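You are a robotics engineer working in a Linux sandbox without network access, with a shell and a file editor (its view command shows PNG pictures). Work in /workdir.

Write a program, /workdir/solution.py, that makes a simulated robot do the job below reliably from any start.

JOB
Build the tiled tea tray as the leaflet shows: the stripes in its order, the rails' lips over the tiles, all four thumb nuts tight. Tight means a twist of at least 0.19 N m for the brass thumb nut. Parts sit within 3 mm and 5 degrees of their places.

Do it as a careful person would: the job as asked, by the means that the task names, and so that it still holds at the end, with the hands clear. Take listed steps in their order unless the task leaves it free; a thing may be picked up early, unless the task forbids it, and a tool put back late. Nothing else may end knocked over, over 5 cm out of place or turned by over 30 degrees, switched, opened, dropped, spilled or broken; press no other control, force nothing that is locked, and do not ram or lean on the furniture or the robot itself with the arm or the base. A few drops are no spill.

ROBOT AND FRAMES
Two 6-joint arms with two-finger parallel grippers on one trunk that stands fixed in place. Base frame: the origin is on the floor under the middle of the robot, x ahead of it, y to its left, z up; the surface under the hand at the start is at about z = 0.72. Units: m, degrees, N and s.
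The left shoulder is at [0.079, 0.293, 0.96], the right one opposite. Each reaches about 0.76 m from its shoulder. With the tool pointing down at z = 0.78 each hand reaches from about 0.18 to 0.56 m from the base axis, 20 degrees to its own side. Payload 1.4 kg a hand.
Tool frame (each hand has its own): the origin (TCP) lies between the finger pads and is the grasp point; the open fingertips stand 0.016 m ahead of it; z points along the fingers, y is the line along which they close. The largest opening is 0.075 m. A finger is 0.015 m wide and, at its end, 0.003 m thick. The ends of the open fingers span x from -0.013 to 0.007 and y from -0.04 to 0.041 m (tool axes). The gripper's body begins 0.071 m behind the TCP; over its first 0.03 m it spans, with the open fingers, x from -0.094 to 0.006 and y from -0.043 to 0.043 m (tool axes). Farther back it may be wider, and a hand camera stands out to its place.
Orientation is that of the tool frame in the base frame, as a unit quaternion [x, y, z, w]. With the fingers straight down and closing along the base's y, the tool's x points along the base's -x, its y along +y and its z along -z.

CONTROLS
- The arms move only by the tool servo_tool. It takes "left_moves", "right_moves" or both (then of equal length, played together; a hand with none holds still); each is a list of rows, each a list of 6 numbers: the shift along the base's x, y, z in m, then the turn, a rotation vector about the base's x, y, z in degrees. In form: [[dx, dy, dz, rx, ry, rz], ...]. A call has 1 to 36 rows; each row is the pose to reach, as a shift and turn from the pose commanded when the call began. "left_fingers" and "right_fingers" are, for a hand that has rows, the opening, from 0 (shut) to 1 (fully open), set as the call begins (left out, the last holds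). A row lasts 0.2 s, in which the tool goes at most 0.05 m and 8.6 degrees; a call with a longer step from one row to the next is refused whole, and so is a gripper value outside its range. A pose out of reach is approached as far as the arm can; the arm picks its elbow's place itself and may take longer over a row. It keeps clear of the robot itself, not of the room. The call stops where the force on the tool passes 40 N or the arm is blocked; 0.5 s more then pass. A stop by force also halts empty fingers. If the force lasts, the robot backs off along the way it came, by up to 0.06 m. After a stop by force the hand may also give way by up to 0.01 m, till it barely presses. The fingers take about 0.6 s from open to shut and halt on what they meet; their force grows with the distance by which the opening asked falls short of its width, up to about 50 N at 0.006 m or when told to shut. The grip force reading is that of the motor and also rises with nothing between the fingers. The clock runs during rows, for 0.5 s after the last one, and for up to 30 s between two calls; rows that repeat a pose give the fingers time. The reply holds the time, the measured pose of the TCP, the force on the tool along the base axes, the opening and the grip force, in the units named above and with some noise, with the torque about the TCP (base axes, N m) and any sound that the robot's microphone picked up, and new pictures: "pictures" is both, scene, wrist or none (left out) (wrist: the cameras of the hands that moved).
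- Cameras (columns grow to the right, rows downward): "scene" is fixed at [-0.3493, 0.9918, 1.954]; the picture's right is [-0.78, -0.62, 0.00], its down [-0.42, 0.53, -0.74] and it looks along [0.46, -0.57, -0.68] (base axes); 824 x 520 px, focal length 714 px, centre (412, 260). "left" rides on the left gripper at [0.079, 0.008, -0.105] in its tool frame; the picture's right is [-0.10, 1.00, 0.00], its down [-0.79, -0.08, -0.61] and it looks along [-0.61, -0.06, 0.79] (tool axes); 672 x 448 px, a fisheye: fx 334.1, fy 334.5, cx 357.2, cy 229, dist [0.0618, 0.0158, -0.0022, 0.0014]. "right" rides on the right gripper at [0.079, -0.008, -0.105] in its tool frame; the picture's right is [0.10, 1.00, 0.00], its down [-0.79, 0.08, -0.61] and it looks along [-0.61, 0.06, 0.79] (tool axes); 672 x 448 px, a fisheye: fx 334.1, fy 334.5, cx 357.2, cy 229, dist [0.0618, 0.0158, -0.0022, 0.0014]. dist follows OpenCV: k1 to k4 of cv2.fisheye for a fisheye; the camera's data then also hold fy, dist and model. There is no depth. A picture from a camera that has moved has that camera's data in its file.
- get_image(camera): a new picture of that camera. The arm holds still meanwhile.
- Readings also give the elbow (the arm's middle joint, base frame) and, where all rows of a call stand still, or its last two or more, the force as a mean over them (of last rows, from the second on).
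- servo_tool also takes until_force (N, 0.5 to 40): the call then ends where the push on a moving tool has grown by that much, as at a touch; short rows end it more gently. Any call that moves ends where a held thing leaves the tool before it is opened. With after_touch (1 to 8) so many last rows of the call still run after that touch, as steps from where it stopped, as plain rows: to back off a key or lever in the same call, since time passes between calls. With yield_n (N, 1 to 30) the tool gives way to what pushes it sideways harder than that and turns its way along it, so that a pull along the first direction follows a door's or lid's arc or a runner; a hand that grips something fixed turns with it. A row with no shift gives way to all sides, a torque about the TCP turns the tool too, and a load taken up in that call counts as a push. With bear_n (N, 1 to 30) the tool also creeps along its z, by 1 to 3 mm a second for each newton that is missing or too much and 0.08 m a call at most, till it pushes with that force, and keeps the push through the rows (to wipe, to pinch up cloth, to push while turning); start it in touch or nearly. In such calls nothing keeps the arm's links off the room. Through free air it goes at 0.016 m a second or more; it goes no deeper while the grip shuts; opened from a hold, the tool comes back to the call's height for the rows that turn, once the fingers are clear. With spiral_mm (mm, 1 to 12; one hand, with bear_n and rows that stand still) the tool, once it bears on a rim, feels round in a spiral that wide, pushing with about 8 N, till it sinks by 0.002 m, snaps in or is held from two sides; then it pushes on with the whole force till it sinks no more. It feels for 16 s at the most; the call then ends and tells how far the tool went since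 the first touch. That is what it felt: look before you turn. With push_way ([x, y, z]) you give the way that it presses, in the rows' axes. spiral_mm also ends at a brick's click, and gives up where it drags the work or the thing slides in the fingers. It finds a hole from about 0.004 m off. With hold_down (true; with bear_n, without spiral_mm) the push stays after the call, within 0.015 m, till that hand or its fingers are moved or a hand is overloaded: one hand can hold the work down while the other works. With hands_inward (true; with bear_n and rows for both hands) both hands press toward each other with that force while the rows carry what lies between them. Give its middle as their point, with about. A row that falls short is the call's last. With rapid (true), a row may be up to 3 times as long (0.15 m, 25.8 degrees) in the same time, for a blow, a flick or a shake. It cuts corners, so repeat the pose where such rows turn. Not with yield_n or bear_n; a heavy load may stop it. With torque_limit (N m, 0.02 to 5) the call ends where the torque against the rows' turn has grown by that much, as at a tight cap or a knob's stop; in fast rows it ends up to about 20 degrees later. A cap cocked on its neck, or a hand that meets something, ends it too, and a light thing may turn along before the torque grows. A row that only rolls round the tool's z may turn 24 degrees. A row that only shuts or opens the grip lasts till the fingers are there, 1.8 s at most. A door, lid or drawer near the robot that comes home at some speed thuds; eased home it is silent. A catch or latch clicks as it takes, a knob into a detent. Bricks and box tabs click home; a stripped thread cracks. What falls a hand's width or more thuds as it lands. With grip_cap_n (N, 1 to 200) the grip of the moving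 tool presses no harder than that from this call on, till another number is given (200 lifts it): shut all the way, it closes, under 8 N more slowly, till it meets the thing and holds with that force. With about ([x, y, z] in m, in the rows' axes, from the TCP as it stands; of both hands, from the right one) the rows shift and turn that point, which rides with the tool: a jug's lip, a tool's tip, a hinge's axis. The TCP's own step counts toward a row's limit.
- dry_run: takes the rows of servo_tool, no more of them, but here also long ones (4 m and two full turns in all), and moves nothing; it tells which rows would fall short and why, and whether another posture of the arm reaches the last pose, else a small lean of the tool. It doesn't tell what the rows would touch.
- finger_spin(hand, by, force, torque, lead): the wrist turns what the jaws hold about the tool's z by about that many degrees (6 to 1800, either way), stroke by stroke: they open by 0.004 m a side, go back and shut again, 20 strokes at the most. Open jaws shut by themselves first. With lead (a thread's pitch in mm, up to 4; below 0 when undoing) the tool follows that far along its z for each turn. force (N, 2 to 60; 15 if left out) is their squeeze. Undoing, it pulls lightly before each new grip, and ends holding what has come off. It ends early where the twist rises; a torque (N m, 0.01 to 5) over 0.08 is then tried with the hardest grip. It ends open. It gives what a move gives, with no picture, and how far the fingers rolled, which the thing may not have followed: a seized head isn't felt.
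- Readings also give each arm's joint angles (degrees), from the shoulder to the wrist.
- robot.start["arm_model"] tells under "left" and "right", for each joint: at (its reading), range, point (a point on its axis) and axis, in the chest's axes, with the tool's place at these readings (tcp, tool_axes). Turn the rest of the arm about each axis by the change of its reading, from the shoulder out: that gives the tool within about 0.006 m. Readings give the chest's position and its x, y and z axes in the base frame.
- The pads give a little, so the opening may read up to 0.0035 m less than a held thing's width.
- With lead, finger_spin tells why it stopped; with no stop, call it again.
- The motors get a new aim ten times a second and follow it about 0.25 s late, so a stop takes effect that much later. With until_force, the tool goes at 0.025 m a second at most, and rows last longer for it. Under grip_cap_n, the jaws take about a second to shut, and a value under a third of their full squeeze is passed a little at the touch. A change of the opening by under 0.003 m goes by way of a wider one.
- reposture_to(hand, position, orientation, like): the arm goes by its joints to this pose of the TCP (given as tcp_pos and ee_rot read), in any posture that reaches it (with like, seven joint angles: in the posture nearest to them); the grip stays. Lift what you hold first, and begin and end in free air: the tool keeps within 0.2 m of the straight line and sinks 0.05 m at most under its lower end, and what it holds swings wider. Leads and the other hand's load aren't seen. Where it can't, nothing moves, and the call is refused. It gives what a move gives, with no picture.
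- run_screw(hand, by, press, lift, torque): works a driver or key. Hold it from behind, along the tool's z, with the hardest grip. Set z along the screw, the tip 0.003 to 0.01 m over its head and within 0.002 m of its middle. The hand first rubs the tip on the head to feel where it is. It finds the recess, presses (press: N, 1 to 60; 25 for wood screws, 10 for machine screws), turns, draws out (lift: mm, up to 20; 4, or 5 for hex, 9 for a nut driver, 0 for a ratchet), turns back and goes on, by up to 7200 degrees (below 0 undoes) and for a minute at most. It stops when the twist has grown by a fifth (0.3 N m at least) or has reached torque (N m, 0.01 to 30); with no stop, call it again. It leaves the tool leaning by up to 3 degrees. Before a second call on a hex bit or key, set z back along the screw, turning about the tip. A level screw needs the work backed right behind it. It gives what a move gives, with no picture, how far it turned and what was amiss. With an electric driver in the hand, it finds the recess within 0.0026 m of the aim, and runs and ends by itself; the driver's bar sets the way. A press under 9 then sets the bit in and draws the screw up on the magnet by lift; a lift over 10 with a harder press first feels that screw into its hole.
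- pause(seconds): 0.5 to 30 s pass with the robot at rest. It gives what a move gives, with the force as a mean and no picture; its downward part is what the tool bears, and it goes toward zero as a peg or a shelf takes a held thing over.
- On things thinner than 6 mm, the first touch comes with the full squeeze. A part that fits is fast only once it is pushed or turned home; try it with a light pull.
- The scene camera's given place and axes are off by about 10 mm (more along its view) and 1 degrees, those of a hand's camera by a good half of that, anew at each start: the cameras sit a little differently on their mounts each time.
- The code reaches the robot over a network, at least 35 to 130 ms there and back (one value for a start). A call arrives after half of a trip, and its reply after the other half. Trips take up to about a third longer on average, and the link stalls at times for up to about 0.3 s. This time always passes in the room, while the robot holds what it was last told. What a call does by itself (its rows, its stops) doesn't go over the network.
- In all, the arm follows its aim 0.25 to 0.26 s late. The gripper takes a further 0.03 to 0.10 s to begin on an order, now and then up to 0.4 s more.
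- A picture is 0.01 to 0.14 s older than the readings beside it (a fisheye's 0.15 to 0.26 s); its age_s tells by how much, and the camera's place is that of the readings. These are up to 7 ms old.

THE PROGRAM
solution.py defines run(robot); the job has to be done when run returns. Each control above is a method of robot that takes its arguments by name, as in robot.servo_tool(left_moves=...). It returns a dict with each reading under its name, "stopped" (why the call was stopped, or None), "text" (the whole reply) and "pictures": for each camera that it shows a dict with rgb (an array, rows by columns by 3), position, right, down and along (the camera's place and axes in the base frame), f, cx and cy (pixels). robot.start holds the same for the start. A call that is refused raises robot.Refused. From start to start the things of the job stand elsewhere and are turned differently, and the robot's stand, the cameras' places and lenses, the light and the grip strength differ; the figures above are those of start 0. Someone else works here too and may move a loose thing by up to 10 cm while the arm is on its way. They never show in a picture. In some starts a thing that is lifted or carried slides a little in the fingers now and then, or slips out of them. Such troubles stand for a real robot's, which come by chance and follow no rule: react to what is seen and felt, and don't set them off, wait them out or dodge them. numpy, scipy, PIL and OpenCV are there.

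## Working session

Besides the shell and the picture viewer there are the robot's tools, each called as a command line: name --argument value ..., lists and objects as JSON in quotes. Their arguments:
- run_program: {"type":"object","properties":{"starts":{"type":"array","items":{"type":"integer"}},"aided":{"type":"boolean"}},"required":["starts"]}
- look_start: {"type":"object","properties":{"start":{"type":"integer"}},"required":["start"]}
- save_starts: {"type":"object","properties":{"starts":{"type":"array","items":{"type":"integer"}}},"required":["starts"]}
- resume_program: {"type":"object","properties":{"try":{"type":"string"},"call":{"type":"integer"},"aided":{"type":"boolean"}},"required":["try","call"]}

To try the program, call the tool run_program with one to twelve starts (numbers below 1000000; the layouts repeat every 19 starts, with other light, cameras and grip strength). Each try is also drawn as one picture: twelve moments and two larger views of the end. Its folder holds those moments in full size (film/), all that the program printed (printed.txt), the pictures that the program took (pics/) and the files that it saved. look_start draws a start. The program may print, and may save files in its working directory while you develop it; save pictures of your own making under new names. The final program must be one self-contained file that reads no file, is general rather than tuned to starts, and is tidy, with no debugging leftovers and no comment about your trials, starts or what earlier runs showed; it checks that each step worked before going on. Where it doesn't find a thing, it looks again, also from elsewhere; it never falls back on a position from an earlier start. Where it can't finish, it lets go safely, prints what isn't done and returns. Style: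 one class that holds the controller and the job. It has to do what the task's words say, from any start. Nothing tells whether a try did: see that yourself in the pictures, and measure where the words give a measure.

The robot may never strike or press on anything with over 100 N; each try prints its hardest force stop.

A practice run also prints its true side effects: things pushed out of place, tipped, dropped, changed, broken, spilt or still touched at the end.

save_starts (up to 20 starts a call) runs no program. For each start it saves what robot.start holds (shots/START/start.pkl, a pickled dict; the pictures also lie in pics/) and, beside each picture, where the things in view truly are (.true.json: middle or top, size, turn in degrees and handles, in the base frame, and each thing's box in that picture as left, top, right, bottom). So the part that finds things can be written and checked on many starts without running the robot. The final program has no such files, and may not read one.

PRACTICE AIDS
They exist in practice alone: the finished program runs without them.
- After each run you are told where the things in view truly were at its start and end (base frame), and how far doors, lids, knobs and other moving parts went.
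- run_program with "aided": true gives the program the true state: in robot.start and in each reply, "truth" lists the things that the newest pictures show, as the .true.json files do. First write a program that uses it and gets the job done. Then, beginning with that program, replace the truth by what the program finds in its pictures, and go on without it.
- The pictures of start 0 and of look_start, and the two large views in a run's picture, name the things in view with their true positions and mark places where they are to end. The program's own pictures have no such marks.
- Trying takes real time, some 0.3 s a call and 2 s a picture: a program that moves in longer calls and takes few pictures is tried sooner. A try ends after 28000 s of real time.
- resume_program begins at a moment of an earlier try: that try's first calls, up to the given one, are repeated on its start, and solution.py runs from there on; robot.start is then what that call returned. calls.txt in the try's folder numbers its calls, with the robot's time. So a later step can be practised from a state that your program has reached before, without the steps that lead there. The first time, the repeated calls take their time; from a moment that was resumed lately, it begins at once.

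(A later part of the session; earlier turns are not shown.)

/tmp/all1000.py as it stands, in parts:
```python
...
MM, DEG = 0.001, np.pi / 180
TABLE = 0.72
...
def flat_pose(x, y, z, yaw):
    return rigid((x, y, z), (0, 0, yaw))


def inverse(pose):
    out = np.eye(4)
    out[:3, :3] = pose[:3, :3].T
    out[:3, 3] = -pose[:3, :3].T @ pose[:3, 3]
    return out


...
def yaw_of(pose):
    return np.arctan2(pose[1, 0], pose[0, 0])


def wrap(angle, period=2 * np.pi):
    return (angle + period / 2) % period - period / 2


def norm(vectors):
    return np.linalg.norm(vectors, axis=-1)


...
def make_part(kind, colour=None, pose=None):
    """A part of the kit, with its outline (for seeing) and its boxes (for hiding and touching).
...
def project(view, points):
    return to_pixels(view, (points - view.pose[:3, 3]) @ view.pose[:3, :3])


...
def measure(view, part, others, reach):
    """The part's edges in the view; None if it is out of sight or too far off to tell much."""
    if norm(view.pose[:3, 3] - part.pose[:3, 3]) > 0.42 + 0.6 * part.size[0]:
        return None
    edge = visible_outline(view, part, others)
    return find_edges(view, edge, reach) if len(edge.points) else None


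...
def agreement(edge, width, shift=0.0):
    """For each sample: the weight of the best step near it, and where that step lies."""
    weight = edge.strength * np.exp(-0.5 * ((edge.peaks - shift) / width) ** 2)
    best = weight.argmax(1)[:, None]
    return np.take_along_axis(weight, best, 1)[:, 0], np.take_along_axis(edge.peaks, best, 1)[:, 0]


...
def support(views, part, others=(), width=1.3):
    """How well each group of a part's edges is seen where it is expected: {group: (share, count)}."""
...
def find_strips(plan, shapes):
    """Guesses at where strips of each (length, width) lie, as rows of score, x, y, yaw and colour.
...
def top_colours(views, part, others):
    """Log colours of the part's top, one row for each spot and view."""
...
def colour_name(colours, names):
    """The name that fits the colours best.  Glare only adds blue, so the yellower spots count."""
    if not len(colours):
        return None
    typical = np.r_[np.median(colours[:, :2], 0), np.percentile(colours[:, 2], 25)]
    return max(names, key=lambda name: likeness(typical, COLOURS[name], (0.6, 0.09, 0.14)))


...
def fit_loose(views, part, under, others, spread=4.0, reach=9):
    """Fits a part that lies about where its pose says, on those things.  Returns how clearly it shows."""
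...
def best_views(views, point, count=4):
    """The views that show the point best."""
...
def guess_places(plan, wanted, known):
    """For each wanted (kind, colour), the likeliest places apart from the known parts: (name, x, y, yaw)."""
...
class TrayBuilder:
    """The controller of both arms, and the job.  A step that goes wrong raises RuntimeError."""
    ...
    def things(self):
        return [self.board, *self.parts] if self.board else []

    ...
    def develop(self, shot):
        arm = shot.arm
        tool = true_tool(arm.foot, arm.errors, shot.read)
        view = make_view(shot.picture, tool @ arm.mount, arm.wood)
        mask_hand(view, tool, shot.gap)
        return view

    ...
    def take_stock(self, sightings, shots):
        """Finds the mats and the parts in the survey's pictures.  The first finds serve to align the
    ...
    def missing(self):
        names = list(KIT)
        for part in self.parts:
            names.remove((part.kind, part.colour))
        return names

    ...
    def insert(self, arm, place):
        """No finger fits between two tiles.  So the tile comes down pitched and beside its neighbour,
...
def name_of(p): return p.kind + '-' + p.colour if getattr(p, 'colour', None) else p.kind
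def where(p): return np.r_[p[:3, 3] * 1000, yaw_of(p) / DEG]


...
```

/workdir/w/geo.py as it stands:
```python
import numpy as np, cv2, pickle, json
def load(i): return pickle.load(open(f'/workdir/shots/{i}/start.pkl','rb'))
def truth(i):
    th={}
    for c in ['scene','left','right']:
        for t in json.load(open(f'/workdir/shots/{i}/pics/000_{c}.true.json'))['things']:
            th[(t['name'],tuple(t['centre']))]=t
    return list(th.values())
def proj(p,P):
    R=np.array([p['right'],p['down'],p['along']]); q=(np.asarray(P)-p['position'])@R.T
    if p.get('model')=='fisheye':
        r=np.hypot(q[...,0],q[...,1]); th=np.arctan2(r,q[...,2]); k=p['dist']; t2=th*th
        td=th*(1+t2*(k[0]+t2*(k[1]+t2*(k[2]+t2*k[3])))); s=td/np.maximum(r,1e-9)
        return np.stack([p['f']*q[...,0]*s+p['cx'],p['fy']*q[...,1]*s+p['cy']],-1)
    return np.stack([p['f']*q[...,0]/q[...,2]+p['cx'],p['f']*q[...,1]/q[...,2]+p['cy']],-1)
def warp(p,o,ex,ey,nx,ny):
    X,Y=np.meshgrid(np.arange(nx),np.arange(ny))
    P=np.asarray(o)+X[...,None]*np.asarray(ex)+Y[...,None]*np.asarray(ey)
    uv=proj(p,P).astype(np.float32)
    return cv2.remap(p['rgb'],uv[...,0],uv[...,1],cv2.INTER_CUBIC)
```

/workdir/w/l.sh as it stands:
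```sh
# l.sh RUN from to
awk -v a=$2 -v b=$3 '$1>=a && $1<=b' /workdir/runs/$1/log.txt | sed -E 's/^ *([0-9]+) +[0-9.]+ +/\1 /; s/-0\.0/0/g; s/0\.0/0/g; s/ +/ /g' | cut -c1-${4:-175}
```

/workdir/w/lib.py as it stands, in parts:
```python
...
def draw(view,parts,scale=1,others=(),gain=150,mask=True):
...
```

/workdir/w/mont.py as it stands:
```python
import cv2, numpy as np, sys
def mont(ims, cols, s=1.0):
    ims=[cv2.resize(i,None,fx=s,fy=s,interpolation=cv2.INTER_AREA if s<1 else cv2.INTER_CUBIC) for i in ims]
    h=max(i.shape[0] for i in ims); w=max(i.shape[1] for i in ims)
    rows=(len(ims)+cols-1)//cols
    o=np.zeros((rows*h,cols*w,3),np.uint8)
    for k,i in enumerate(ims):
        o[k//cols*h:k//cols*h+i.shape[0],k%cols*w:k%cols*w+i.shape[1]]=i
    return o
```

```bash
cd /workdir; cat src/c_vision.py
```

```text
# ---------------------------------------------------------------- pictures

FINGER_Z = np.array([-68, -50, -40, -30, -20, -10, -5, 0, 4, 8, 12, 16]) * MM
FINGER_THICKNESS = np.array([31, 23.7, 19.6, 15.45, 11.25, 7.25, 6.5, 5.6, 4.9, 4.2, 3.5, 2.7]) * MM
FINGER_BACK = -np.array([80, 65, 56.5, 47.4, 38.6, 29.7, 25.1, 20.7, 16.9, 12.2, 7.7, 3.2]) * MM
FINGER_FRONT, TIP = 0.006, 0.016
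CONTRAST = np.array([[0.3, 0.4, 0.3], [1.6, -1.6, 0.0], [0.0, -1.2, 1.2]], np.float32)


def camera_pose(picture):
    return frame([picture['right'], picture['down'], picture['along']], picture['position'])


def make_view(picture, pose, wood):
    """A picture with its lens, its camera's pose and the colour that the table has in it."""
    image = cv2.GaussianBlur(np.asarray(picture['rgb']), (0, 0), 0.6)
    return Record(image=image, wood=np.asarray(wood, np.float32), pose=pose,
                  focal=np.array([picture['f'], picture.get('fy', picture['f'])]),
                  centre=np.array([picture['cx'], picture['cy']]), dist=picture.get('dist'),
                  clear=np.ones(image.shape[:2], np.uint8))


def to_pixels(view, local):
    """Pixels of points given in the camera's frame."""
    if view.dist is None:
        return local[..., :2] / np.maximum(local[..., 2:], 1e-3) * view.focal + view.centre
    radius = np.maximum(np.hypot(local[..., 0], local[..., 1]), 1e-9)
    angle, k = np.minimum(np.arctan2(radius, local[..., 2]), 1.6), view.dist
    square = angle * angle
    bent = angle * (1 + square * (k[0] + square * (k[1] + square * (k[2] + square * k[3]))))
    return local[..., :2] * (bent / radius)[..., None] * view.focal + view.centre


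def project(view, points):
    return to_pixels(view, (points - view.pose[:3, 3]) @ view.pose[:3, :3])


def sample(image, pixels, nearest=False):
    """The image's values at any array of pixels; zero outside of it."""
    grid = pixels.astype(np.float32).reshape(len(pixels), -1, 2)
    values = cv2.remap(image, grid, None, cv2.INTER_NEAREST if nearest else cv2.INTER_LINEAR)
    return values.reshape(pixels.shape[:-1] + image.shape[2:])


def balanced(view, rgb):
    """Colours scaled so that the table's wood is 1 in each channel."""
    return (rgb.astype(np.float32) + 4) / view.wood


def log_colour(rgb):
    logs = np.log(np.maximum(rgb, 0.01))
    return logs @ np.array([[0, 1, 0], [1, -1.7, 0.7], [0, -1, 1]], np.float32).T


def likeness(colour, wanted, spread=(0.7, 0.07, 0.2)):
    """From 0 to 1: how like the wanted log colour these are, in light or in shadow."""
    scaled = (colour - np.asarray(wanted, np.float32)) / np.asarray(spread, np.float32)
    return np.exp(-0.5 * (scaled * scaled).sum(-1))


def mask_hand(view, tool, gap):
    """Marks the pixels that the hand's own fingers and body cover."""
    front = np.full_like(FINGER_Z, FINGER_FRONT)
    hulls = [[(x, y, z) for x in (-0.09, FINGER_FRONT) for y in np.linspace(-0.05, 0.05, 9)
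              for z in (-0.066, -0.11)]]
    for side in (-1, 1):
        hulls.append(np.vstack([np.c_[x, side * (gap / 2 + y), FINGER_Z] for x, y in
                                ((front, 0 * front), (FINGER_BACK, 0 * front), (front, FINGER_THICKNESS))]))
    covered = np.zeros_like(view.clear)
    for hull in hulls:
        pixels = np.round(project(view, apply(tool, hull))).astype(np.int32)
        cv2.fillConvexPoly(covered, cv2.convexHull(pixels), 1)
    covered[[0, -1]] = covered[:, [0, -1]] = 1
    view.clear = 1 - cv2.dilate(covered, np.ones((7, 7), np.uint8))


def mask_part(view, part):
    """Marks the pixels that a part covers."""
    covered = np.zeros_like(view.clear)
    for low, high in part.boxes:
        cuts = np.linspace(low[0], high[0], 2 + int((high[0] - low[0]) / 0.03))
        for ends in zip(cuts, cuts[1:]):
            corners = apply(part.pose, list(itertools.product(ends, (low[1], high[1]), (low[2], high[2]))))
            cv2.fillConvexPoly(covered, cv2.convexHull(np.round(project(view, corners)).astype(np.int32)), 1)
    view.clear = view.clear * (1 - cv2.dilate(covered, np.ones((7, 7), np.uint8)))


def hidden(points, eye, parts):
    """Which of the points lie behind a part's box, as seen from the eye."""
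    frames = np.array([inverse(part.pose) for part in parts for _ in part.boxes])
    boxes = np.concatenate([part.boxes for part in parts])
    start = points @ frames[:, :3, :3].transpose(0, 2, 1) + frames[:, None, :3, 3]
    ray = (frames[:, :3, :3] @ eye + frames[:, :3, 3])[:, None] - start + 1e-9
    low, high = (boxes[:, :1] + 3e-4 - start) / ray, (boxes[:, 1:] - 3e-4 - start) / ray
    enter, leave = np.minimum(low, high).max(-1), np.maximum(low, high).min(-1)
    return ((leave > np.maximum(enter, 0)) & (enter < 1)).any(0)


def visible_outline(view, part, others):
    """The samples of a part's edges that the view shows, in the base frame."""
    rows, eye = part.outline, apply(inverse(part.pose), view.pose[:3, 3])
    top, out, drop = rows[:, :3], rows[:, 3:6], rows[:, 6:7]
    along = np.cross(UP, out)
    across = eye - top - ((eye - top) * along).sum(1)[:, None] * along
    wall = np.maximum(view.focal[0] * drop[:, 0] * (unit(across) * out).sum(1) / norm(eye - top), 0)
    thin, wide = wall < 3, wall >= 3
    points = [top - 0.4 * drop * UP * (thin & (wall > 0))[:, None], (top - drop * UP)[wide]]
    tangents, inward = [along, along[wide]], [-out, np.tile(UP, (wide.sum(), 1))]
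    noise = [np.where(thin, 0.4 + 0.3 * wall, 0.5), np.full(wide.sum(), 0.9)]
    colours, groups = [rows[:, 7:10], rows[wide, 7:10]], [rows[:, 10], np.full(wide.sum(), -1)]
    if part.kind == 'board':
        for stud in STUDS:
            sight = np.r_[eye[:2] - stud, 0]
            if norm(sight) > 0.3 * (eye[2] - STUD_TOP):
                side = np.repeat([[1], [-1]], 7, 0) * unit(np.cross(UP, sight))
                heights = np.tile(np.linspace(FRAME_TOP + 0.004, STUD_TOP - 0.004, 7), 2)
                points.append(np.r_[stud, 0] + heights[:, None] * UP + STUD_RADIUS * side)
                tangents.append(np.tile(UP, (14, 1)))
                inward.append(-side)
                noise.append(np.full(14, 0.5))
                colours.append(np.tile(COLOURS['brass'], (14, 1)))
                groups.append(np.full(14, 4))
    points, turn = apply(part.pose, np.vstack(points)), part.pose[:3, :3].T
    inward, groups = np.vstack(inward) @ turn, np.concatenate(groups)
    keep = sample(view.clear, project(view, points), True) > 0
    if keep.any():
        close = [other for other in others if norm(other.pose[:3, 3] - part.pose[:3, 3])
                 < (other.size[0] + part.size[0]) / 2 + 4 * other.boxes[..., 2].max()]
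        keep[keep] = ~hidden((points - MM * inward * (groups == 4)[:, None])[keep], view.pose[:3, 3], [part, *close])
    return Record(points=points[keep], tangents=np.vstack(tangents)[keep] @ turn,
                  inward=inward[keep], noise=np.concatenate(noise)[keep],
                  colours=np.vstack(colours)[keep], groups=groups[keep])


def find_edges(view, edge, reach):
    """Looks across each sample, by so many pixels, and notes the strongest steps of colour."""
    offsets = np.vstack([np.zeros(3), np.eye(3) * 1e-4])[:, None]
    pixels, *shifted = project(view, edge.points + offsets)
    slopes = np.stack([(other - pixels) / 1e-4 for other in shifted], -1)
    along = unit(np.einsum('nij,nj->ni', slopes, edge.tangents))
    across = np.c_[-along[:, 1], along[:, 0]]
    slope = np.einsum('ni,nij->nj', across, slopes)
    outward = -np.sign((slope * edge.inward).sum(1))[:, None]
    across, edge.slope = across * outward, slope * outward
    steps = np.arange(-reach - 2.5, reach + 2.6, 0.5)
    line = pixels[:, None] + steps[:, None] * across[:, None]
    profile = sum(balanced(view, sample(view.image, line + k * along[:, None])) for k in (-1.5, 0, 1.5)) / 3
    jump = norm((profile[:, 4:] - profile[:, :-4]) @ CONTRAST.T)
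    before, here, after = jump[:, 2:-4], jump[:, 3:-3], jump[:, 4:-2]
    contrast = here / (profile[:, :-10].mean(-1) / 2 + profile[:, 10:].mean(-1) / 2 + 0.15)
    spread = np.where(edge.colours[:, None, 2:] < -0.5, (1.0, 0.3, 0.45), (1.0, 0.09, 0.3))
    own = likeness(log_colour(profile[:, :-10]), edge.colours[:, None], spread)
    strength = (here >= before) * (here > after) * contrast ** 2 / (contrast ** 2 + 0.012)
    strength *= (0.35 + 0.65 * own) * sample(view.clear, line[:, 5:-5], True)
    place = steps[5:-5] + 0.25 * (after - before) / np.maximum(2 * here - before - after, 1e-9)
    best = np.argsort(-strength, 1)[:, :2 + int(reach) // 3]
    edge.peaks, edge.strength = np.take_along_axis(place, best, 1), np.take_along_axis(strength, best, 1)
    return edge


def measure(view, part, others, reach):
    """The part's edges in the view; None if it is out of sight or too far off to tell much."""
    if norm(view.pose[:3, 3] - part.pose[:3, 3]) > 0.42 + 0.6 * part.size[0]:
        return None
    edge = visible_outline(view, part, others)
    return find_edges(view, edge, reach) if len(edge.points) else None


def response(edge, pivot):
    """How far, in pixels, each sample moves across its edge for a step of nudged()."""
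    return np.c_[edge.slope, np.cross(edge.points - pivot, edge.slope)]


def agreement(edge, width, shift=0.0):
    """For each sample: the weight of the best step near it, and where that step lies."""
    weight = edge.strength * np.exp(-0.5 * ((edge.peaks - shift) / width) ** 2)
    best = weight.argmax(1)[:, None]
    return np.take_along_axis(weight, best, 1)[:, 0], np.take_along_axis(edge.peaks, best, 1)[:, 0]


def best_guess(score, size, count=300, rounds=5):
    """Maximises score(guesses, round) over a vector with a standard normal prior, by sampling."""
    random = np.random.default_rng(0)
    guesses = random.normal(size=(3 * count, size)) * random.uniform(0.2, 1.3, (3 * count, 1))
    for index in range(rounds):
        best = guesses[np.argsort(-score(guesses, index))[:12]]
        jitter = random.normal(size=(count, size)) * (random.random((count, size)) < 0.7)
        guesses = np.vstack([best, best[random.integers(12, size=count)] + jitter * 0.5 * 0.55 ** index])
    return best[0]


def search_step(edges, pivot, freedom, reach):
    """The step, within the freedom (columns of standard deviations), that best meets the edges."""
    moves = np.vstack([response(edge, pivot) for edge in edges]) @ freedom
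    grid = np.arange(-reach - 2, reach + 2.1, 0.5)
    rows = np.arange(len(moves)) * len(grid)

    def score(guesses, index):
        width = max(1.0, 0.2 * reach * 0.7 ** index)
        table = np.vstack([(edge.strength[:, :, None] * np.exp(
            -0.5 * ((edge.peaks[:, :, None] - grid) / width) ** 2)).max(1) for edge in edges])
        cells = np.clip((guesses @ moves.T - grid[0]) * 2 + 0.5, 0, len(grid) - 1).astype(int)
        return table.ravel()[cells + rows].sum(1) - 0.4 * (guesses ** 2).sum(1)

    return freedom @ best_guess(score, freedom.shape[1])


def movable(thing, freedom, pivot=None, expected=None):
    """A view or part that a fit may move, by its freedom, from the pose that is expected of it."""
    pivot = thing.pose[:3, 3].copy() if pivot is None else pivot
    return thing, freedom, pivot, thing.pose if expected is None else expected


def polish(views, parts, free, others=(), widths=(1.6, 1.1, 0.9)):
    """Moves the movable views and parts till the outlines lie on the edges.
    Returns the information matrix of the fit."""
    starts = np.cumsum([0] + [freedom.shape[1] for _, freedom, _, _ in free])
    total = np.concatenate([np.linalg.pinv(freedom) @ difference(thing.pose, origin, pivot)
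                            for thing, freedom, pivot, origin in free])
    for width in widths:
        information, pull = np.eye(len(total)), -total
        for view in views:
            for part in parts:
                edge = measure(view, part, [p for p in (*parts, *others) if p is not part], 3)
                if edge is None:
                    continue
                weight, offset = agreement(edge, width)
                weight = weight / (edge.noise ** 2 * 2)
                rows = np.zeros((len(weight), len(total)))
                for (thing, freedom, pivot, _), start in zip(free, starts):
                    if thing is view or thing is part:
                        sign = -1 if thing is view else 1
                        rows[:, start:start + freedom.shape[1]] = sign * response(edge, pivot) @ freedom
                information += rows.T @ (rows * weight[:, None])
                pull += rows.T @ (weight * offset)
        total = total + np.linalg.solve(information, pull)
        for (thing, freedom, pivot, origin), start in zip(free, starts):
            thing.pose = nudged(origin, freedom @ total[start:start + freedom.shape[1]], pivot)
    return information


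def freedom_of(*deviations, axes=np.eye(3)):
    """Columns for the shifts (mm) and turns (degrees) that are not zero, along the given axes."""
    scaled = np.kron(np.eye(2), axes[:3, :3]) * np.array(deviations) * np.repeat([MM, DEG], 3)
    return scaled[:, np.array(deviations) > 0]


def support(views, part, others=(), width=1.3):
    """How well each group of a part's edges is seen where it is expected: {group: (share, count)}."""
    edges = [edge for edge in (measure(view, part, others, 3) for view in views) if edge]
    if not edges:
        return {}
    weight = np.concatenate([agreement(edge, width * edge.noise[:, None] / 0.45)[0] for edge in edges])
    groups = np.concatenate([edge.groups for edge in edges])
    return {int(g): (weight[groups == g].mean(), int((groups == g).sum())) for g in np.unique(groups) if g >= 0}


def register(view, anchors, others, freedom, pivot, reach):
    """Moves the view, within its freedom, till the anchors' outlines lie on its edges.
    Returns how well they then do, from 0 to 1, or None if too little of them is in sight."""
    def edges(reach):
        return list(filter(None, (measure(view, thing, without(others, thing), reach) for thing in anchors)))

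    found, camera = edges(reach), movable(view, freedom, pivot)
    if sum(len(edge.points) for edge in found) < 20:
        return None
    view.pose = nudged(view.pose, -search_step(found, pivot, freedom, reach), pivot)
    polish([view], anchors, [camera], without(others, *anchors), (2.0, 1.2))
    weights = np.concatenate([[0.0]] + [agreement(edge, 1.3)[0][edge.groups >= 0] for edge in edges(3)])
    return weights.mean()


def wood_colour(picture):
    """The table's colour in a picture: the commonest bright, warm colour."""
    rgb = np.asarray(picture['rgb'], np.float32)[::3, ::3].reshape(-1, 3) + 4
    colour = log_colour(rgb)
    warm = (np.abs(colour[:, 2] + 0.37) < 0.17) & (np.abs(colour[:, 1] + 0.07) < 0.13)
    warm &= colour[:, 0] > np.percentile(colour[warm, 0], 80) - 0.3
    return np.median(rgb[warm], 0)


def ground_grid(low, high, z, step):
    xs, ys = np.arange(low[0], high[0], step), np.arange(low[1], high[1], step)
    return np.stack(np.broadcast_arrays(xs[:, None], ys[None, :], z), -1)


def walnut_in(colour):
    return likeness(colour, COLOURS['walnut'], (0.8, 0.07, 0.28))


def lock_on_board(view, board, freedom):
    """Moves a view that may be far off, till the board lies on the walnut patch nearest to it.
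    Returns the information matrix of the view's pose and how well the board's edges then show."""
    patches = (walnut_in(log_colour(balanced(view, cv2.GaussianBlur(view.image, (0, 0), 1.2)))) > 0.3).astype(np.uint8) * view.clear
    patches = cv2.connectedComponents(cv2.morphologyEx(patches, cv2.MORPH_OPEN, np.ones((5, 5))))[1]
    inner = apply(board.pose, ground_grid((-0.15, -0.08), (0.151, 0.081), FLOOR, 0.01))
    hits = np.bincount(sample(patches.astype(np.float32), project(view, inner), True).astype(int).ravel())
    if len(hits) < 2:
        return None, 0.0
    patch = (patches == 1 + hits[1:].argmax()).astype(np.uint8)
    patch = cv2.fillConvexPoly(patch, cv2.convexHull(cv2.findNonZero(patch)), 1)
    border = (patch - cv2.erode(patch, np.ones((3, 3)))) * cv2.erode(view.clear, np.ones((13, 13)))
    inward = cv2.distanceTransform(1 - border, cv2.DIST_L2, 5) * (2.0 * patch - 1).astype(np.float32)
    origin, pivot, total = view.pose, view.pose[:3, 3].copy(), np.zeros(freedom.shape[1])
    for width in (40, 40, 30, 20, 14, 10, 7, 5, 4, 3):
        edge = measure(view, board, [], 1)
        if edge is None:
            return None, 0.0
        offset = sample(inward, project(view, edge.points))
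        weight = np.isin(edge.groups, (0, 1)) / (width ** 2 + offset ** 2)
        rows = -response(edge, pivot) @ freedom
        total += np.linalg.solve(np.eye(len(total)) + rows.T @ (rows * weight[:, None]),
                                 rows.T @ (weight * offset) - total)
        view.pose = nudged(origin, freedom @ total, pivot)
    edge, middle = measure(view, board, [], 7), board.pose[:3, 3]
    if edge is None:
        return None, 0.0
    view.pose = nudged(view.pose, -search_step([edge], middle, freedom_of(2, 2, 2, 0.7, 0.7, 0.4), 7), middle)
    freedom = freedom_of(10, 10, 10, 3, 3, 3)
    information = polish([view], [board], [movable(view, freedom)], widths=(2, 1.5, 1.1, 0.9))
    shares = [share for share, _ in support([view], board).values()]
    scale = np.linalg.inv(freedom)
    return scale.T @ information @ scale, np.mean(shares) if len(shares) > 3 else 0.0


def finger_outline(gap):
    """The edges of the open fingers that their camera sees, in the tool's frame."""
    points, tangents, inward = [], [], []
    for side in (-1, 1):
        z = np.linspace(-0.048, 0.0145, 40)
        thickness, back = np.interp(z, FINGER_Z, FINGER_THICKNESS), np.interp(z, FINGER_Z, FINGER_BACK)
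        curves = [(np.c_[np.full(40, FINGER_FRONT), side * (gap / 2 + thickness), z], (0, -side, 0)),
                  (np.c_[back, side * (gap / 2 - 0.0004 + 0.0554 * (TIP - z)), z][6:], (1, 0, 0)),
                  (np.array([(FINGER_FRONT, side * (gap / 2 + y), TIP) for y in np.linspace(0.001, 0.002, 5)]),
                   (0, 0, -1))]
        for curve, way in curves:
            points.append(curve)
            tangents.append(unit(np.gradient(curve, axis=0)))
            inward.append(np.tile(way, (len(curve), 1)))
    points = np.vstack(points)
    return Record(points=points, tangents=np.vstack(tangents), inward=np.vstack(inward),
                  colours=np.tile((-1.7, 0.04, 0.2), (len(points), 1)))


def fit_mount(view, gap):
    """The camera's true pose in the tool's frame.  The view is a mean of pictures with open
    fingers, and its pose the nominal mount."""
    edge, nominal = finger_outline(gap), view.pose
    shade = cv2.GaussianBlur(np.clip(np.log(balanced(view, view.image)[..., 0]), -1.7, -0.7), (0, 0), 2)
    inside, outside = (edge.points + d * edge.inward for d in (0.0015, -0.0025))
    shifts = np.eye(3) * 0.008

    def score(guesses, _):
        moved = (guesses @ shifts)[:, None]
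        step = sample(shade, project(view, outside - moved)) - sample(shade, project(view, inside - moved))
        return step.sum(1) - 0.5 * (guesses ** 2).sum(1)

    freedom = freedom_of(10, 10, 10, 0.5, 0.5, 0.5)
    total = np.r_[best_guess(score, 3, 400, 6) @ shifts / 0.010, 0, 0, 0]
    for width in (4, 3, 2, 1.5, 1, 1):
        view.pose = nudged(nominal, freedom @ total)
        weight, offset = agreement(find_edges(view, edge, 2 * width + 1), width)
        rows = -response(edge, view.pose[:3, 3]) @ freedom
        total += np.linalg.solve(np.eye(6) + rows.T @ (rows * weight[:, None]), rows.T @ (weight * offset) - total)
    return nudged(nominal, freedom @ total), weight.mean()
```

```bash
cd /workdir; cat > w/b1.py <<'EOF'
from lib import *
def state(run,pat):
    n,st,ex=pickle.load(open(sorted(glob.glob('/workdir/runs/%s/st/*%s*.pkl'%(run,pat)))[0],'rb'))
    b=TrayBuilder.__new__(TrayBuilder); vars(b).update(st); return b,ex
def crop(view,p,r=70,s=2.2):
    u=project(view,np.array([p]))[0].astype(int); im=np.pad(view.image[...,::-1],((r+300,r+300),(r+300,r+300),(0,0)))
    u=np.clip(u,-299,900); return cv2.resize(im[u[1]+300:u[1]+300+2*r,u[0]+300:u[0]+300+2*r] if u[1]<740 else im[:2*r,:2*r],None,fx=s,fy=s,interpolation=cv2.INTER_CUBIC)
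if __name__=='__main__':
    rows=[]
    for run,pats,p in (('015_start97',('0162_scan','0177_scan'),(.614,.097,.725)),('015_start95',('step9',),(.662,.246,.725))):
        ims=[]
        if run.endswith('97'):
            for pat in pats:
                b,(views,place)=state(run,pat); ims+=[crop(v,p,110,1.4) for v in views]
        else:
            b,(sightings,shots)=state(run,'shots')
            views=best_views([b.develop(s) for s in sightings+shots],np.array(p),4); ims=[crop(v,p,110,1.4) for v in views]
        rows.append(np.hstack((ims+[0*ims[0]]*4)[:4]))
    cv2.imwrite('/workdir/w/a.png',np.vstack(rows))
EOF
OMP_NUM_THREADS=1 python w/b1.py
```

```text
(no output)
```

View /workdir/w/a.png

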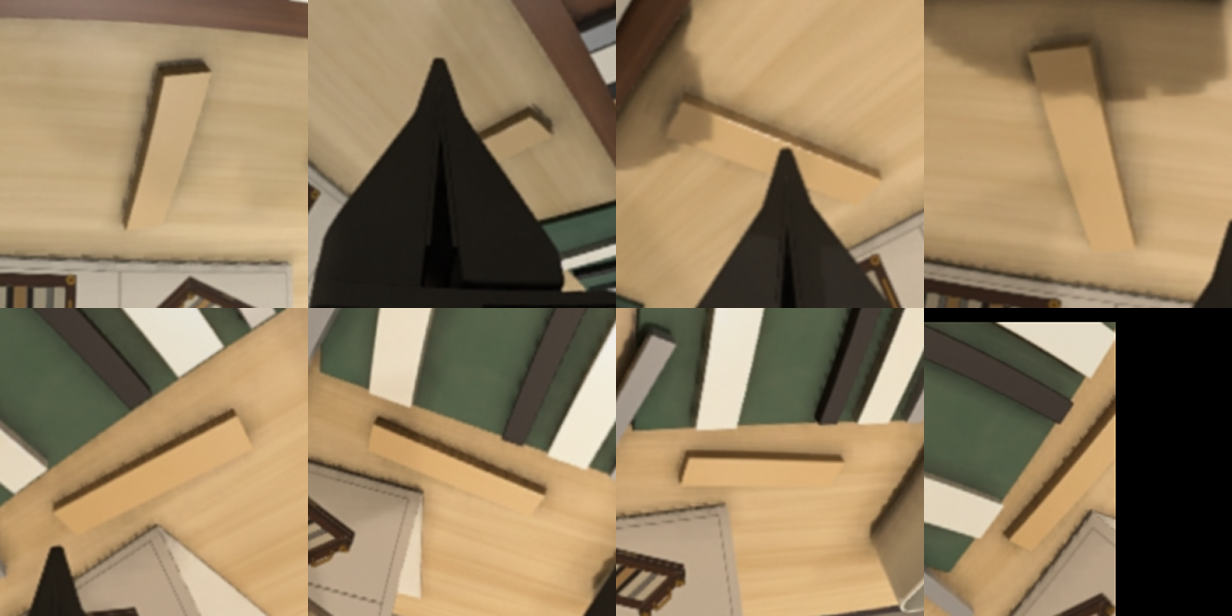

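```bash
cd /workdir; ls runs/015_start95 | tr '\n' ' '; echo; ls -d runs/*/st/*shots.pkl | sed 's/runs\///; s/\/st.*//' | awk -F'start' '{printf "%s(L%d) ", $0, $2%19}'; echo; ls shots | tr '\n' ' '; python - <<'EOF'
import json,glob
for s in range(19):
    fs=glob.glob('/workdir/shots/%d/pics/*scene*.true.json'%s)
    if not fs: continue
    t=json.load(open(fs[0]))
    t=t if isinstance(t,list) else t.get('things',t)
    print(s,[(x['name'].replace('wide ','').replace('narrow ','').replace(' tile',''),[round(v*1000) for v in x['middle']],round(x.get('turn',x.get('turned',0)))) for x in t if 'tile' in x['name'] and x['middle'][2]<0.7325])
EOF
```

```text
calls.txt film film.png log.txt looks.pkl pics printed.txt replies.pkl solution.py st 
005_start19(L0) 005_start20(L1) 005_start24(L5) 005_start31(L12) 005_start34(L15) 005_start36(L17) 007_start18(L18) 007_start6(L6) 008_start18(L18) 008_start4(L4) 008_start6(L6) 008_start7(L7) 009_start40(L2) 009_start41(L3) 009_start42(L4) 009_start45(L7) 009_start46(L8) 009_start47(L9) 009_start48(L10) 009_start49(L11) 009_start51(L13) 009_start54(L16) 012_start59(L2) 012_start60(L3) 012_start61(L4) 012_start63(L6) 012_start64(L7) 012_start65(L8) 012_start66(L9) 012_start67(L10) 012_start70(L13) 012_start71(L14) 012_start73(L16) 012_start75(L18) 014_start76(L0) 014_start77(L1) 014_start78(L2) 014_start79(L3) 014_start80(L4) 014_start81(L5) 014_start82(L6) 014_start87(L11) 014_start88(L12) 014_start90(L14) 014_start91(L15) 014_start93(L17) 015_start100(L5) 015_start101(L6) 015_start102(L7) 015_start103(L8) 015_start104(L9) 015_start105(L10) 015_start106(L11) 015_start95(L0) 015_start96(L1) 015_start97(L2) 015_start98(L3) 015_start99(L4) 
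0 1 10 11 12 13 14 15 16 17 18 2 3 4 5 6 7 8 9 Traceback (most recent call last):
  File "<stdin>", line 7, in <module>
KeyError: 'middle'
```

```bash
cd /workdir; python - <<'EOF'
import json,glob
t=json.load(open(glob.glob('/workdir/shots/0/pics/*scene*.true.json')[0]))
print(str(t)[:500])
EOF
grep -n "def truth" -A8 w/geo.py
```

```text
{'time_s': 0.0, 'things': [{'name': 'walnut base board', 'centre': [0.42, -0.06, 0.746], 'size': [0.33, 0.188, 0.052], 'yaw': -90.0, 'tilt': 0, 'foot_top_z': [0.72, 0.772], 'box': [357, 239, 498, 331]}, {'name': 'wide white tile', 'centre': [0.537, 0.188, 0.733], 'size': [0.03, 0.14, 0.01], 'yaw': -89.0, 'tilt': 0, 'foot_top_z': [0.728, 0.738], 'box': [300, 291, 353, 326]}, {'name': 'narrow grey tile', 'centre': [0.6, 0.121, 0.731], 'size': [0.016, 0.14, 0.01], 'yaw': -112.0, 'tilt': 10, 'foot_t
3:def truth(i):
4-    th={}
5-    for c in ['scene','left','right']:
6-        for t in json.load(open(f'/workdir/shots/{i}/pics/000_{c}.true.json'))['things']:
7-            th[(t['name'],tuple(t['centre']))]=t
8-    return list(th.values())
9-def proj(p,P):
10-    R=np.array([p['right'],p['down'],p['along']]); q=(np.asarray(P)-p['position'])@R.T
11-    if p.get('model')=='fisheye':
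```

```bash
cd /workdir; python - <<'EOF'
import sys; sys.path.insert(0,'w')
from geo import truth
for s in range(19):
    T=truth(s); b=[t for t in T if 'board' in t['name']][0]
    print(s,'B',[round(v*1000) for v in b['centre'][:2]],round(b['yaw']),[(x['name'].split()[1],[round(v*1000) for v in x['centre']],round(x['yaw']),x['tilt']) for x in T if 'tile' in x['name'] and (x['centre'][2]<0.7325 or x['tilt']>0 or abs((x['yaw']-b['yaw']+90)%180-90)>6)])
EOF
```

```text
0 B [420, -60] -90 [('grey', [600, 121, 731], -112, 10), ('beige', [662, 246, 725], -5, 0)]
1 B [361, -375] -135 [('white', [615, -389, 731], 139, 5), ('grey', [538, -383, 725], 148, 0)]
2 B [424, 46] -87 [('beige', [614, 97, 725], -78, 0)]
3 B [430, 45] -88 [('grey', [602, 161, 725], 139, 0), ('grey', [656, 317, 725], -170, 0)]
4 B [370, 40] -90 [('white', [550, 138, 725], 159, 0), ('black', [243, 113, 725], 172, 0)]
5 B [461, 87] -94 [('black', [722, 234, 725], 19, 0)]
6 B [370, -10] -90 [('black', [546, 107, 725], 139, 0)]
7 B [461, 8] -89 [('white', [650, 141, 725], 93, 0)]
8 B [470, 90] -90 [('black', [649, 207, 725], 19, 0)]
9 B [456, -47] -88 [('grey', [631, 38, 725], 151, 0)]
10 B [485, -49] -88 [('grey', [665, 79, 729], 8, 4), ('beige', [672, 239, 732], 90, 6), ('grey', [335, 295, 725], -2, 0)]
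11 B [420, -110] -90 [('black', [677, 165, 725], -169, 0)]
12 B [420, 40] -90 [('grey', [292, 55, 725], 175, 0), ('black', [702, 338, 725], 17, 0), ('black', [632, 145, 725], 18, 0), ('black', [280, 403, 725], -1, 0)]
13 B [461, -12] -91 [('white', [650, 91, 725], -97, 0)]
14 B [470, -10] -90 [('black', [656, 142, 725], -104, 0)]
15 B [461, -8] -96 [('white', [709, 95, 725], -1, 0), ('beige', [672, 277, 732], -89, 6)]
16 B [476, -108] -90 [('grey', [633, 29, 729], 24, 4)]
17 B [469, -16] -87 [('grey', [699, 180, 725], 9, 0), ('black', [610, 96, 725], -173, 0), ('grey', [774, 341, 725], -17, 0)]
18 B [365, 1] -89 [('grey', [587, 77, 725], 86, 0), ('white', [637, 199, 725], 18, 0), ('black', [235, 323, 725], -3, 0)]
```

```bash
cd /workdir; mkdir -p cache; cat > w/b2.py <<'EOF'
from lib import *
from b1 import state
for run in sys.argv[1:]:
    b,(sightings,shots)=state(run,'shots')
    b.board=make_part('board',pose=b.board.pose); b.lost=None
    views,plan=b.take_stock(sightings,shots)
    pickle.dump((vars(b),views,plan),open('/workdir/cache/%s.pkl'%run,'wb'))
    print(run,'missing',b.missing(),[(name_of(p),np.round(where(p.pose)).astype(int).tolist(),round(p.merit,2)) for p in b.parts if p.colour=='beige' or p.merit<.6],flush=True)
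EOF
export OMP_NUM_THREADS=1; (python w/b2.py 014_start76 015_start95 012_start59 014_start78 015_start97 015_start106 015_start98 015_start96 > /tmp/b2a.txt 2>&1 &) ; python w/b2.py 012_start67 015_start105 014_start91 015_start103 015_start104 015_start101 009_start40 015_start99 > /tmp/b2b.txt 2>&1; sleep 20; cat /tmp/b2a.txt /tmp/b2b.txt | cut -c1-330
```

```text
014_start76 missing [('tile', 'beige')] [('tile-beige', [380, 264, 728, 1], 0.86), ('tile-black', [537, 274, 728, 1], 0.52), ('tile-grey', [601, 120, 726, -21], 0.51)]
015_start95 missing [('tile', 'beige')] [('tile-beige', [381, 262, 728, 1], 0.87)]
012_start59 missing [] [('tile-beige', [382, 380, 728, 1], 0.9), ('bar', [557, -357, 728, 0], 0.56), ('nut', [303, -296, 723, 1], np.float64(0.59)), ('nut', [300, -346, 725, 2], np.float64(0.53)), ('tile-beige', [336, 492, 720, -1], 0.43)]
014_start78 missing [('tile', 'beige'), ('nut', None), ('nut', None)] [('tile-beige', [382, 378, 728, 0], 0.9), ('bar', [555, -359, 728, 0], 0.58), ('tile-grey', [538, 466, 728, 0], 0.56)]
015_start97 missing [('tile', 'beige'), ('nut', None)] [('tile-beige', [384, 377, 728, 0], 0.88)]
015_start106 missing [] [('tile-beige', [383, 229, 728, 1], 0.81), ('tile-beige', [540, 199, 728, 1], 0.61), ('bar', [567, -505, 728, 1], 0.58), ('nut', [388, -595, 720, 0], np.float64(0.49))]
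012_start67 missing [('nut', None)] [('tile-beige', [420, 275, 728, 1], 0.85), ('tile-beige', [661, 245, 727, 1], 0.62)]
015_start105 missing [('tile', 'black'), ('nut', None)] [('tile-beige', [420, 276, 728, 1], 0.84), ('tile-black', [576, 285, 728, 1], 0.57), ('tile-beige', [660, 247, 728, 1], 0.6)]
014_start91 missing [('tile', 'white'), ('tile', 'black'), ('bar', None)] [('bar', [593, -367, 728, -2], 0.6), ('tile-beige', [443, 313, 728, -1], 0.67), ('tile-beige', [682, 262, 728, 0], 0.6), ('tile-black', [441, 239, 728, -1], 0.59)]
015_start103 missing [] [('tile-beige', [438, 439, 728, 2], 0.89), ('tile-black', [436, 527, 728, 2], 0.55), ('bar', [610, -305, 728, 1], 0.51), ('tile-beige', [596, 411, 728, 2], 0.67)]
015_start104 missing [] [('tile-beige', [431, 275, 728, 1], 0.86), ('nut', [528, -566, 720, 0], np.float64(0.57)), ('nut', [474, -617, 720, 0], np.float64(0.55)), ('bar', [590, -469, 728, -1], 0.54), ('tile-beige', [588, 244, 728, 1], 0.49), ('nut', [368, -566, 720, 0], np.float64(0.48))]
015_start101 missing [] [('tile-beige', [349, 318, 728, 0], 0.86), ('tile-beige', [505, 283, 728, 0], 0.53)]
Traceback (most recent call last):
  File "/workdir/w/b2.py", line 6, in <module>
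    views,plan=b.take_stock(sightings,shots)
               ~~~~~~~~~~~~^^^^^^^^^^^^^^^^^
  File "/tmp/all1000.py", line 1488, in take_stock
    self.sight(shots, sightings, 0.3)
    ~~~~~~~~~~^^^^^^^^^^^^^^^^^^^^^^^
  File "/tmp/all1000.py", line 1431, in sight
    if shot.weight is None:
       ^^^^^^^^^^^
AttributeError: 'types.SimpleNamespace' object has no attribute 'weight'
```

```bash
cd /workdir; bash w/l.sh 015_start106 177 194 200 | grep -v "firm"; grep -E "scan|focus" runs/015_start106/log.txt | awk '$1>194' | cut -c1-200 | head -8
```

```text
177 . r [405.2 -151.3 782.4 -0.9] lag [-1.2 0.2 -1.3 0.1 0 0.1] F [0.4 -0.1 -1.1] Mz 03 G 0 gap 21.8 PIC 
177 look [1.3 -0.2 -0.3 0 -0.3 -0.2] fix [0.1 0.1 0 0.1 0 -0.1] share 0.75 focus 0.81 [429.8 -140.6 730 1.1] tilt 00
177 TILE 7 merit 0.81 [0.8 0.4 0 0 0 -0.1]
177 STEP 9 tile 9
178 . r [250.9 -476.2 947.7 -43.4] lag [0.8 1.5 -0.8 -0.2 -0.1 0] F [-1.6 2.2 -0.6] Mz 01 G 0 gap 21.8 
179 . l [517.5 186.2 773.2 -1.9] lag [-0.5 -1.2 -0.8 0 0.2 -0.1] F [1.0 0.2 1.0] Mz 02 G 0 gap 40.5 PIC 
179 look [1.0 0 -0.8 -0.3 0.2 0] fix [1.0 0 -0.8 -0.3 0.2 0] share 0.78 focus 0.59 [539.4 199.4 728.0 1.3] tilt 00
179 PLAN tile-beige [539.4 199.4 728.0 1.3] left cost 0.24 off -22.23 rot [0 -8.0 0] spot [427.7 -77.5 740 -13.7]
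180 . l [516.8 186.2 749.1 -1.8] lag [-0.2 -1.3 0.3 0 0 -0.1] F [-4.2 0.8 0.8] Mz 03 G 0 gap 40.5 
181 . l [516.8 186.7 748.5 -1.8] lag [-0.2 -0.8 -0.3 0 -0.1 -0.1] F [3.5 -0.6 1.0] Mz 01 G 55 gap 29.2 
181 gripped tile-beige gap 29.20 of 300
182 . l [515.8 186.3 760.4 -1.8] lag [-0.9 -0.5 -3.1 0.1 0.3 0] F [2.7 -0.9 -1.0] Mz 02 G 55 gap 29.2 
183 . l [409.0 -71.6 818.7 -15.8] lag [0 0 0 0 0 0] F [4.5 -5.5 -0.6] Mz 07 G 35 gap 0 stopped in row 13 (left hand): the held thing left the tool; the commanded pose is now the measured one PIC 
183 TROUBLE the left hand was stopped
184 . l [410 -71.6 819.7 -16.0] lag [1.0 0 1.0 0.1 -0.1 -0.2] F [0.4 0.2 -0.5] Mz 01 G 0 gap 8.0 
185 . l [409.9 -71.0 844.4 -16.0] lag [-0.2 0.2 1.6 -0.1 -0.1 0] F [-2.9 3.7 -0.4] Mz 02 G 0 gap 8.0 
186 . l [265.7 478.5 947.7 38.3] lag [-0.7 -0.6 -0.2 0.3 -0.2 -0.5] F [-2.1 -0.4 -0.7] Mz 07 G 0 gap 8.0 
187 . r [415.4 -72.3 845.0 0.5] lag [0.4 0.6 -0.5 0.2 0.1 -0.1] F [2.1 1.6 -0.2] Mz 01 G 42 gap 0 PIC 
187 look [-0.3 -0.1 0.1 0 0.3 0.3] fix [-0.3 -0.1 0.1 0 0.3 0.3] share 0.76
188 . r [419.8 -89.3 844.2 59.6] lag [1.4 1.3 -1.1 0 0 -0.3] F [-0.7 0.1 -0.5] Mz 04 G 42 gap 0 PIC 
188 look [0.5 -0.3 0.5 0 0.1 -0.2] fix [0.3 -0.4 0.5 0 0.4 0.1] share 0.73
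188 scan [436.9 -65.0 720] missing []
189 . r [431.9 69.2 774.2 -4.3] lag [1.5 1.4 0.9 0.2 -0.2 0] F [-2.9 -3.1 0.4] Mz 00 G 0 gap 41.3 PIC 
189 look [-2.1 -0.2 0.6 0 0.3 0.2] fix [-2.1 -0.2 0.6 0 0.3 0.2] share 0.58 focus 0.33 [485.6 79.5 723.0 172.9] tilt 3.37
189 TROUBLE the tile is not where it was
190 . r [431.9 69.4 774.0 -4.3] lag [1.5 1.6 0.7 0.2 -0.2 0] F [-0.9 -0.6 0.2] Mz 03 G 0 gap 49.3 
191 . r [433.7 69.5 802.3 -4.4] lag [1.5 0 -1.5 0 0.1 -0.1] F [3.8 3.5 -0.4] Mz 02 G 0 gap 49.3 
192 . r [251.6 -477.6 947.7 -44.1] lag [2.0 -0.6 1.0 0.1 0 -0.5] F [-2.2 2.3 -1.4] Mz 05 G 0 gap 49.3 
193 . l [467.8 71.3 842.5 -60.7] lag [1.3 -1.8 0.6 -0.3 -0.3 -0.2] F [-3.4 1.8 -0.3] Mz 01 G 42 gap 0 PIC 
193 look [0.7 -1.8 0 0.3 0.4 -0.2] fix [0.7 -1.8 0 0.3 0.4 -0.2] share 0.64
194 . l [468.3 58.4 842.5 -0.5] lag [0.1 0.2 0.3 -0.1 -0.3 -0.5] F [2.0 -0.6 0] Mz 03 G 42 gap 0 PIC 
194 look [0.7 2.7 0.3 -0.2 -0.1 0.3] fix [1.4 0.9 0.3 0 0.3 0.1] share 0.67
194 scan [485.6 79.5 720] missing []
 196  479.8 look [-0.7 0.2 -0.6 0.2 0.1 0.1] fix [-0.7 0.2 -0.6 0.2 0.1 0.1] share 0.65 focus 0.32 [482.0 79.4 726.5 172.6] tilt 2.85
 201  496.4 scan [482.0 79.4 720.0] missing []
 203  509.0 look [-2.2 0.3 -0.0 -0.0 0.1 0.1] fix [-2.2 0.3 -0.0 -0.0 0.1 0.1] share 0.69 focus 0.26 [484.6 78.3 733.1 173.2] tilt 6.50
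 208  525.9 scan [484.6 78.3 720.0] missing []
 210  538.5 look [-0.9 -0.3 -0.8 0.3 0.1 0.1] fix [-0.9 -0.3 -0.8 0.3 0.1 0.1] share 0.69 focus 0.26 [482.6 78.9 726.7 172.6] tilt 3.25
 215  555.1 scan [482.6 78.9 720.0] missing []
 217  567.2 look [-0.8 -0.6 0.5 0.2 0.0 -0.0] fix [-0.8 -0.6 0.5 0.2 0.0 -0.0] share 0.70 focus 0.31 [483.3 78.6 733.1 173.3] tilt 6.48
 222  584.1 scan [483.3 78.6 720.0] missing []
```

```bash
cd /workdir; python w/v.py 015_start106 193:180,30,320,260 194:180,30,320,260 196:200,30,320,330 -s 1.3 -c 3
```

```text
(no output)
```

View /workdir/w/a.png

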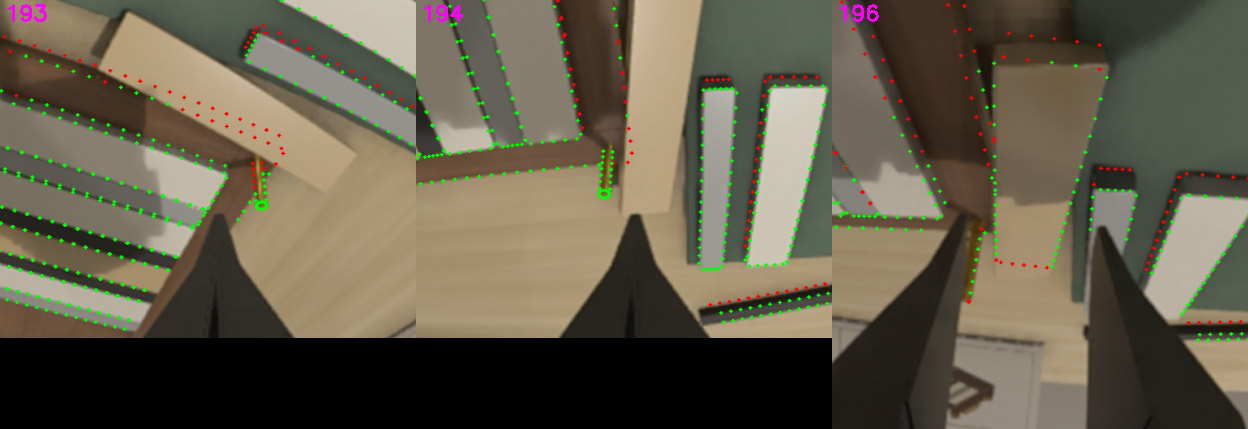

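```bash
cd /workdir; cat > w/b3.py <<'EOF'
from lib import *
import lib
def cached(run):
    st,views,plan=pickle.load(open('/workdir/cache/%s.pkl'%run,'rb')); b=TrayBuilder.__new__(TrayBuilder); vars(b).update(st); return b,views,plan
def true_in_model(b,L,name='beige'):
    T=truth(L); B=[t for t in T if 'board' in t['name']][0]
    M=b.board.pose@inverse(flat_pose(*B['centre'][:2],TABLE,B['yaw']*DEG))
    return [M@flat_pose(*t['centre'][:2],t['centre'][2]-.005,(t['yaw']+90)*DEG) for t in T if name in t['name']]
if __name__=='__main__':
  ims=[]
  for run,L in (('014_start76',0),('015_start95',0),('012_start59',2),('014_start78',2),('015_start97',2)):
    b,views,plan=cached(run)
    P=min(true_in_model(b,L),key=lambda P:P[2,3])
    g=[q for q in guess_places(plan,[('tile','beige')],b.things())]
    near=[i for i,q in enumerate(g) if norm(np.array(q[1:3])-P[:2,3])<.02 and abs(wrap(q[3]-yaw_of(P),np.pi))<.15]
    S_=find_strips(plan,[(.14,.03)])[(.14,.03)]; k=(norm(S_[:,1:3]-P[:2,3])<.02)&(np.abs(wrap(S_[:,3]-yaw_of(P),np.pi))<.15)
    p=make_part('tile','beige',P); vs=best_views(views,P[:3,3]); m=fit_loose(vs,p,b.mats,b.things())
    print(run,where(P),'guess rank',near,'strip',S_[k,0].max() if k.any() else None,'fit',round(m,2),where(p.pose),support(vs,p,b.things()),colour_name(top_colours(vs,p,b.things()),['white','beige','mat','walnut']))
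    out=[]
    for v in vs:
        e=measure(v,p,b.things(),3)
        if e is None: continue
        w,_=agreement(e,1.3); u=project(v,np.array([p.pose[:3,3]]))[0].astype(int)
        im=np.pad(draw(v,[p],2,b.things(),mask=False),((400,400),(400,400),(0,0))); out.append(im[2*u[1]+400-110:2*u[1]+400+110,2*u[0]+400-150:2*u[0]+400+150])
    ims.append(np.hstack((out+[0*out[0]]*4)[:4]))
  cv2.imwrite('/workdir/w/a.png',np.vstack(ims))
EOF
OMP_NUM_THREADS=1 python w/b3.py | sed 's/np.float[0-9]*//g'
```

```text
014_start76 [662.71 243.36 720.    84.86] guess rank [] strip -2.0738725662231445 fit 0.47 [666.18 239.13 719.85  84.39] {0: ((0.5873575702749718), 128), 1: ((0.37940682448114793), 34)} beige
015_start95 [663.33 239.87 720.    84.56] guess rank [] strip -1.9155776500701904 fit 0.46 [668.28 233.38 720.3   83.96] {0: ((0.5715672849813402), 126), 1: ((0.37437373077869524), 35)} beige
012_start59 [615.5  107.72 720.    12.95] guess rank [] strip None fit 0.56 [620.02 100.55 720.09  12.04] {0: ((0.5890630068160789), 136), 1: ((0.5313165633298456), 40)} beige
014_start78 [615.47 105.63 720.    12.75] guess rank [] strip None fit 0.23 [617.72 100.38 720.71  11.34] {0: ((0.11693256139559748), 136), 1: ((0.43665879927526907), 40)} beige
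015_start97 [615.7  104.04 720.    12.59] guess rank [] strip None fit 0.54 [618.12 100.82 720.28  11.92] {0: ((0.5581698333677636), 136), 1: ((0.5252979767804131), 40)} beige
```

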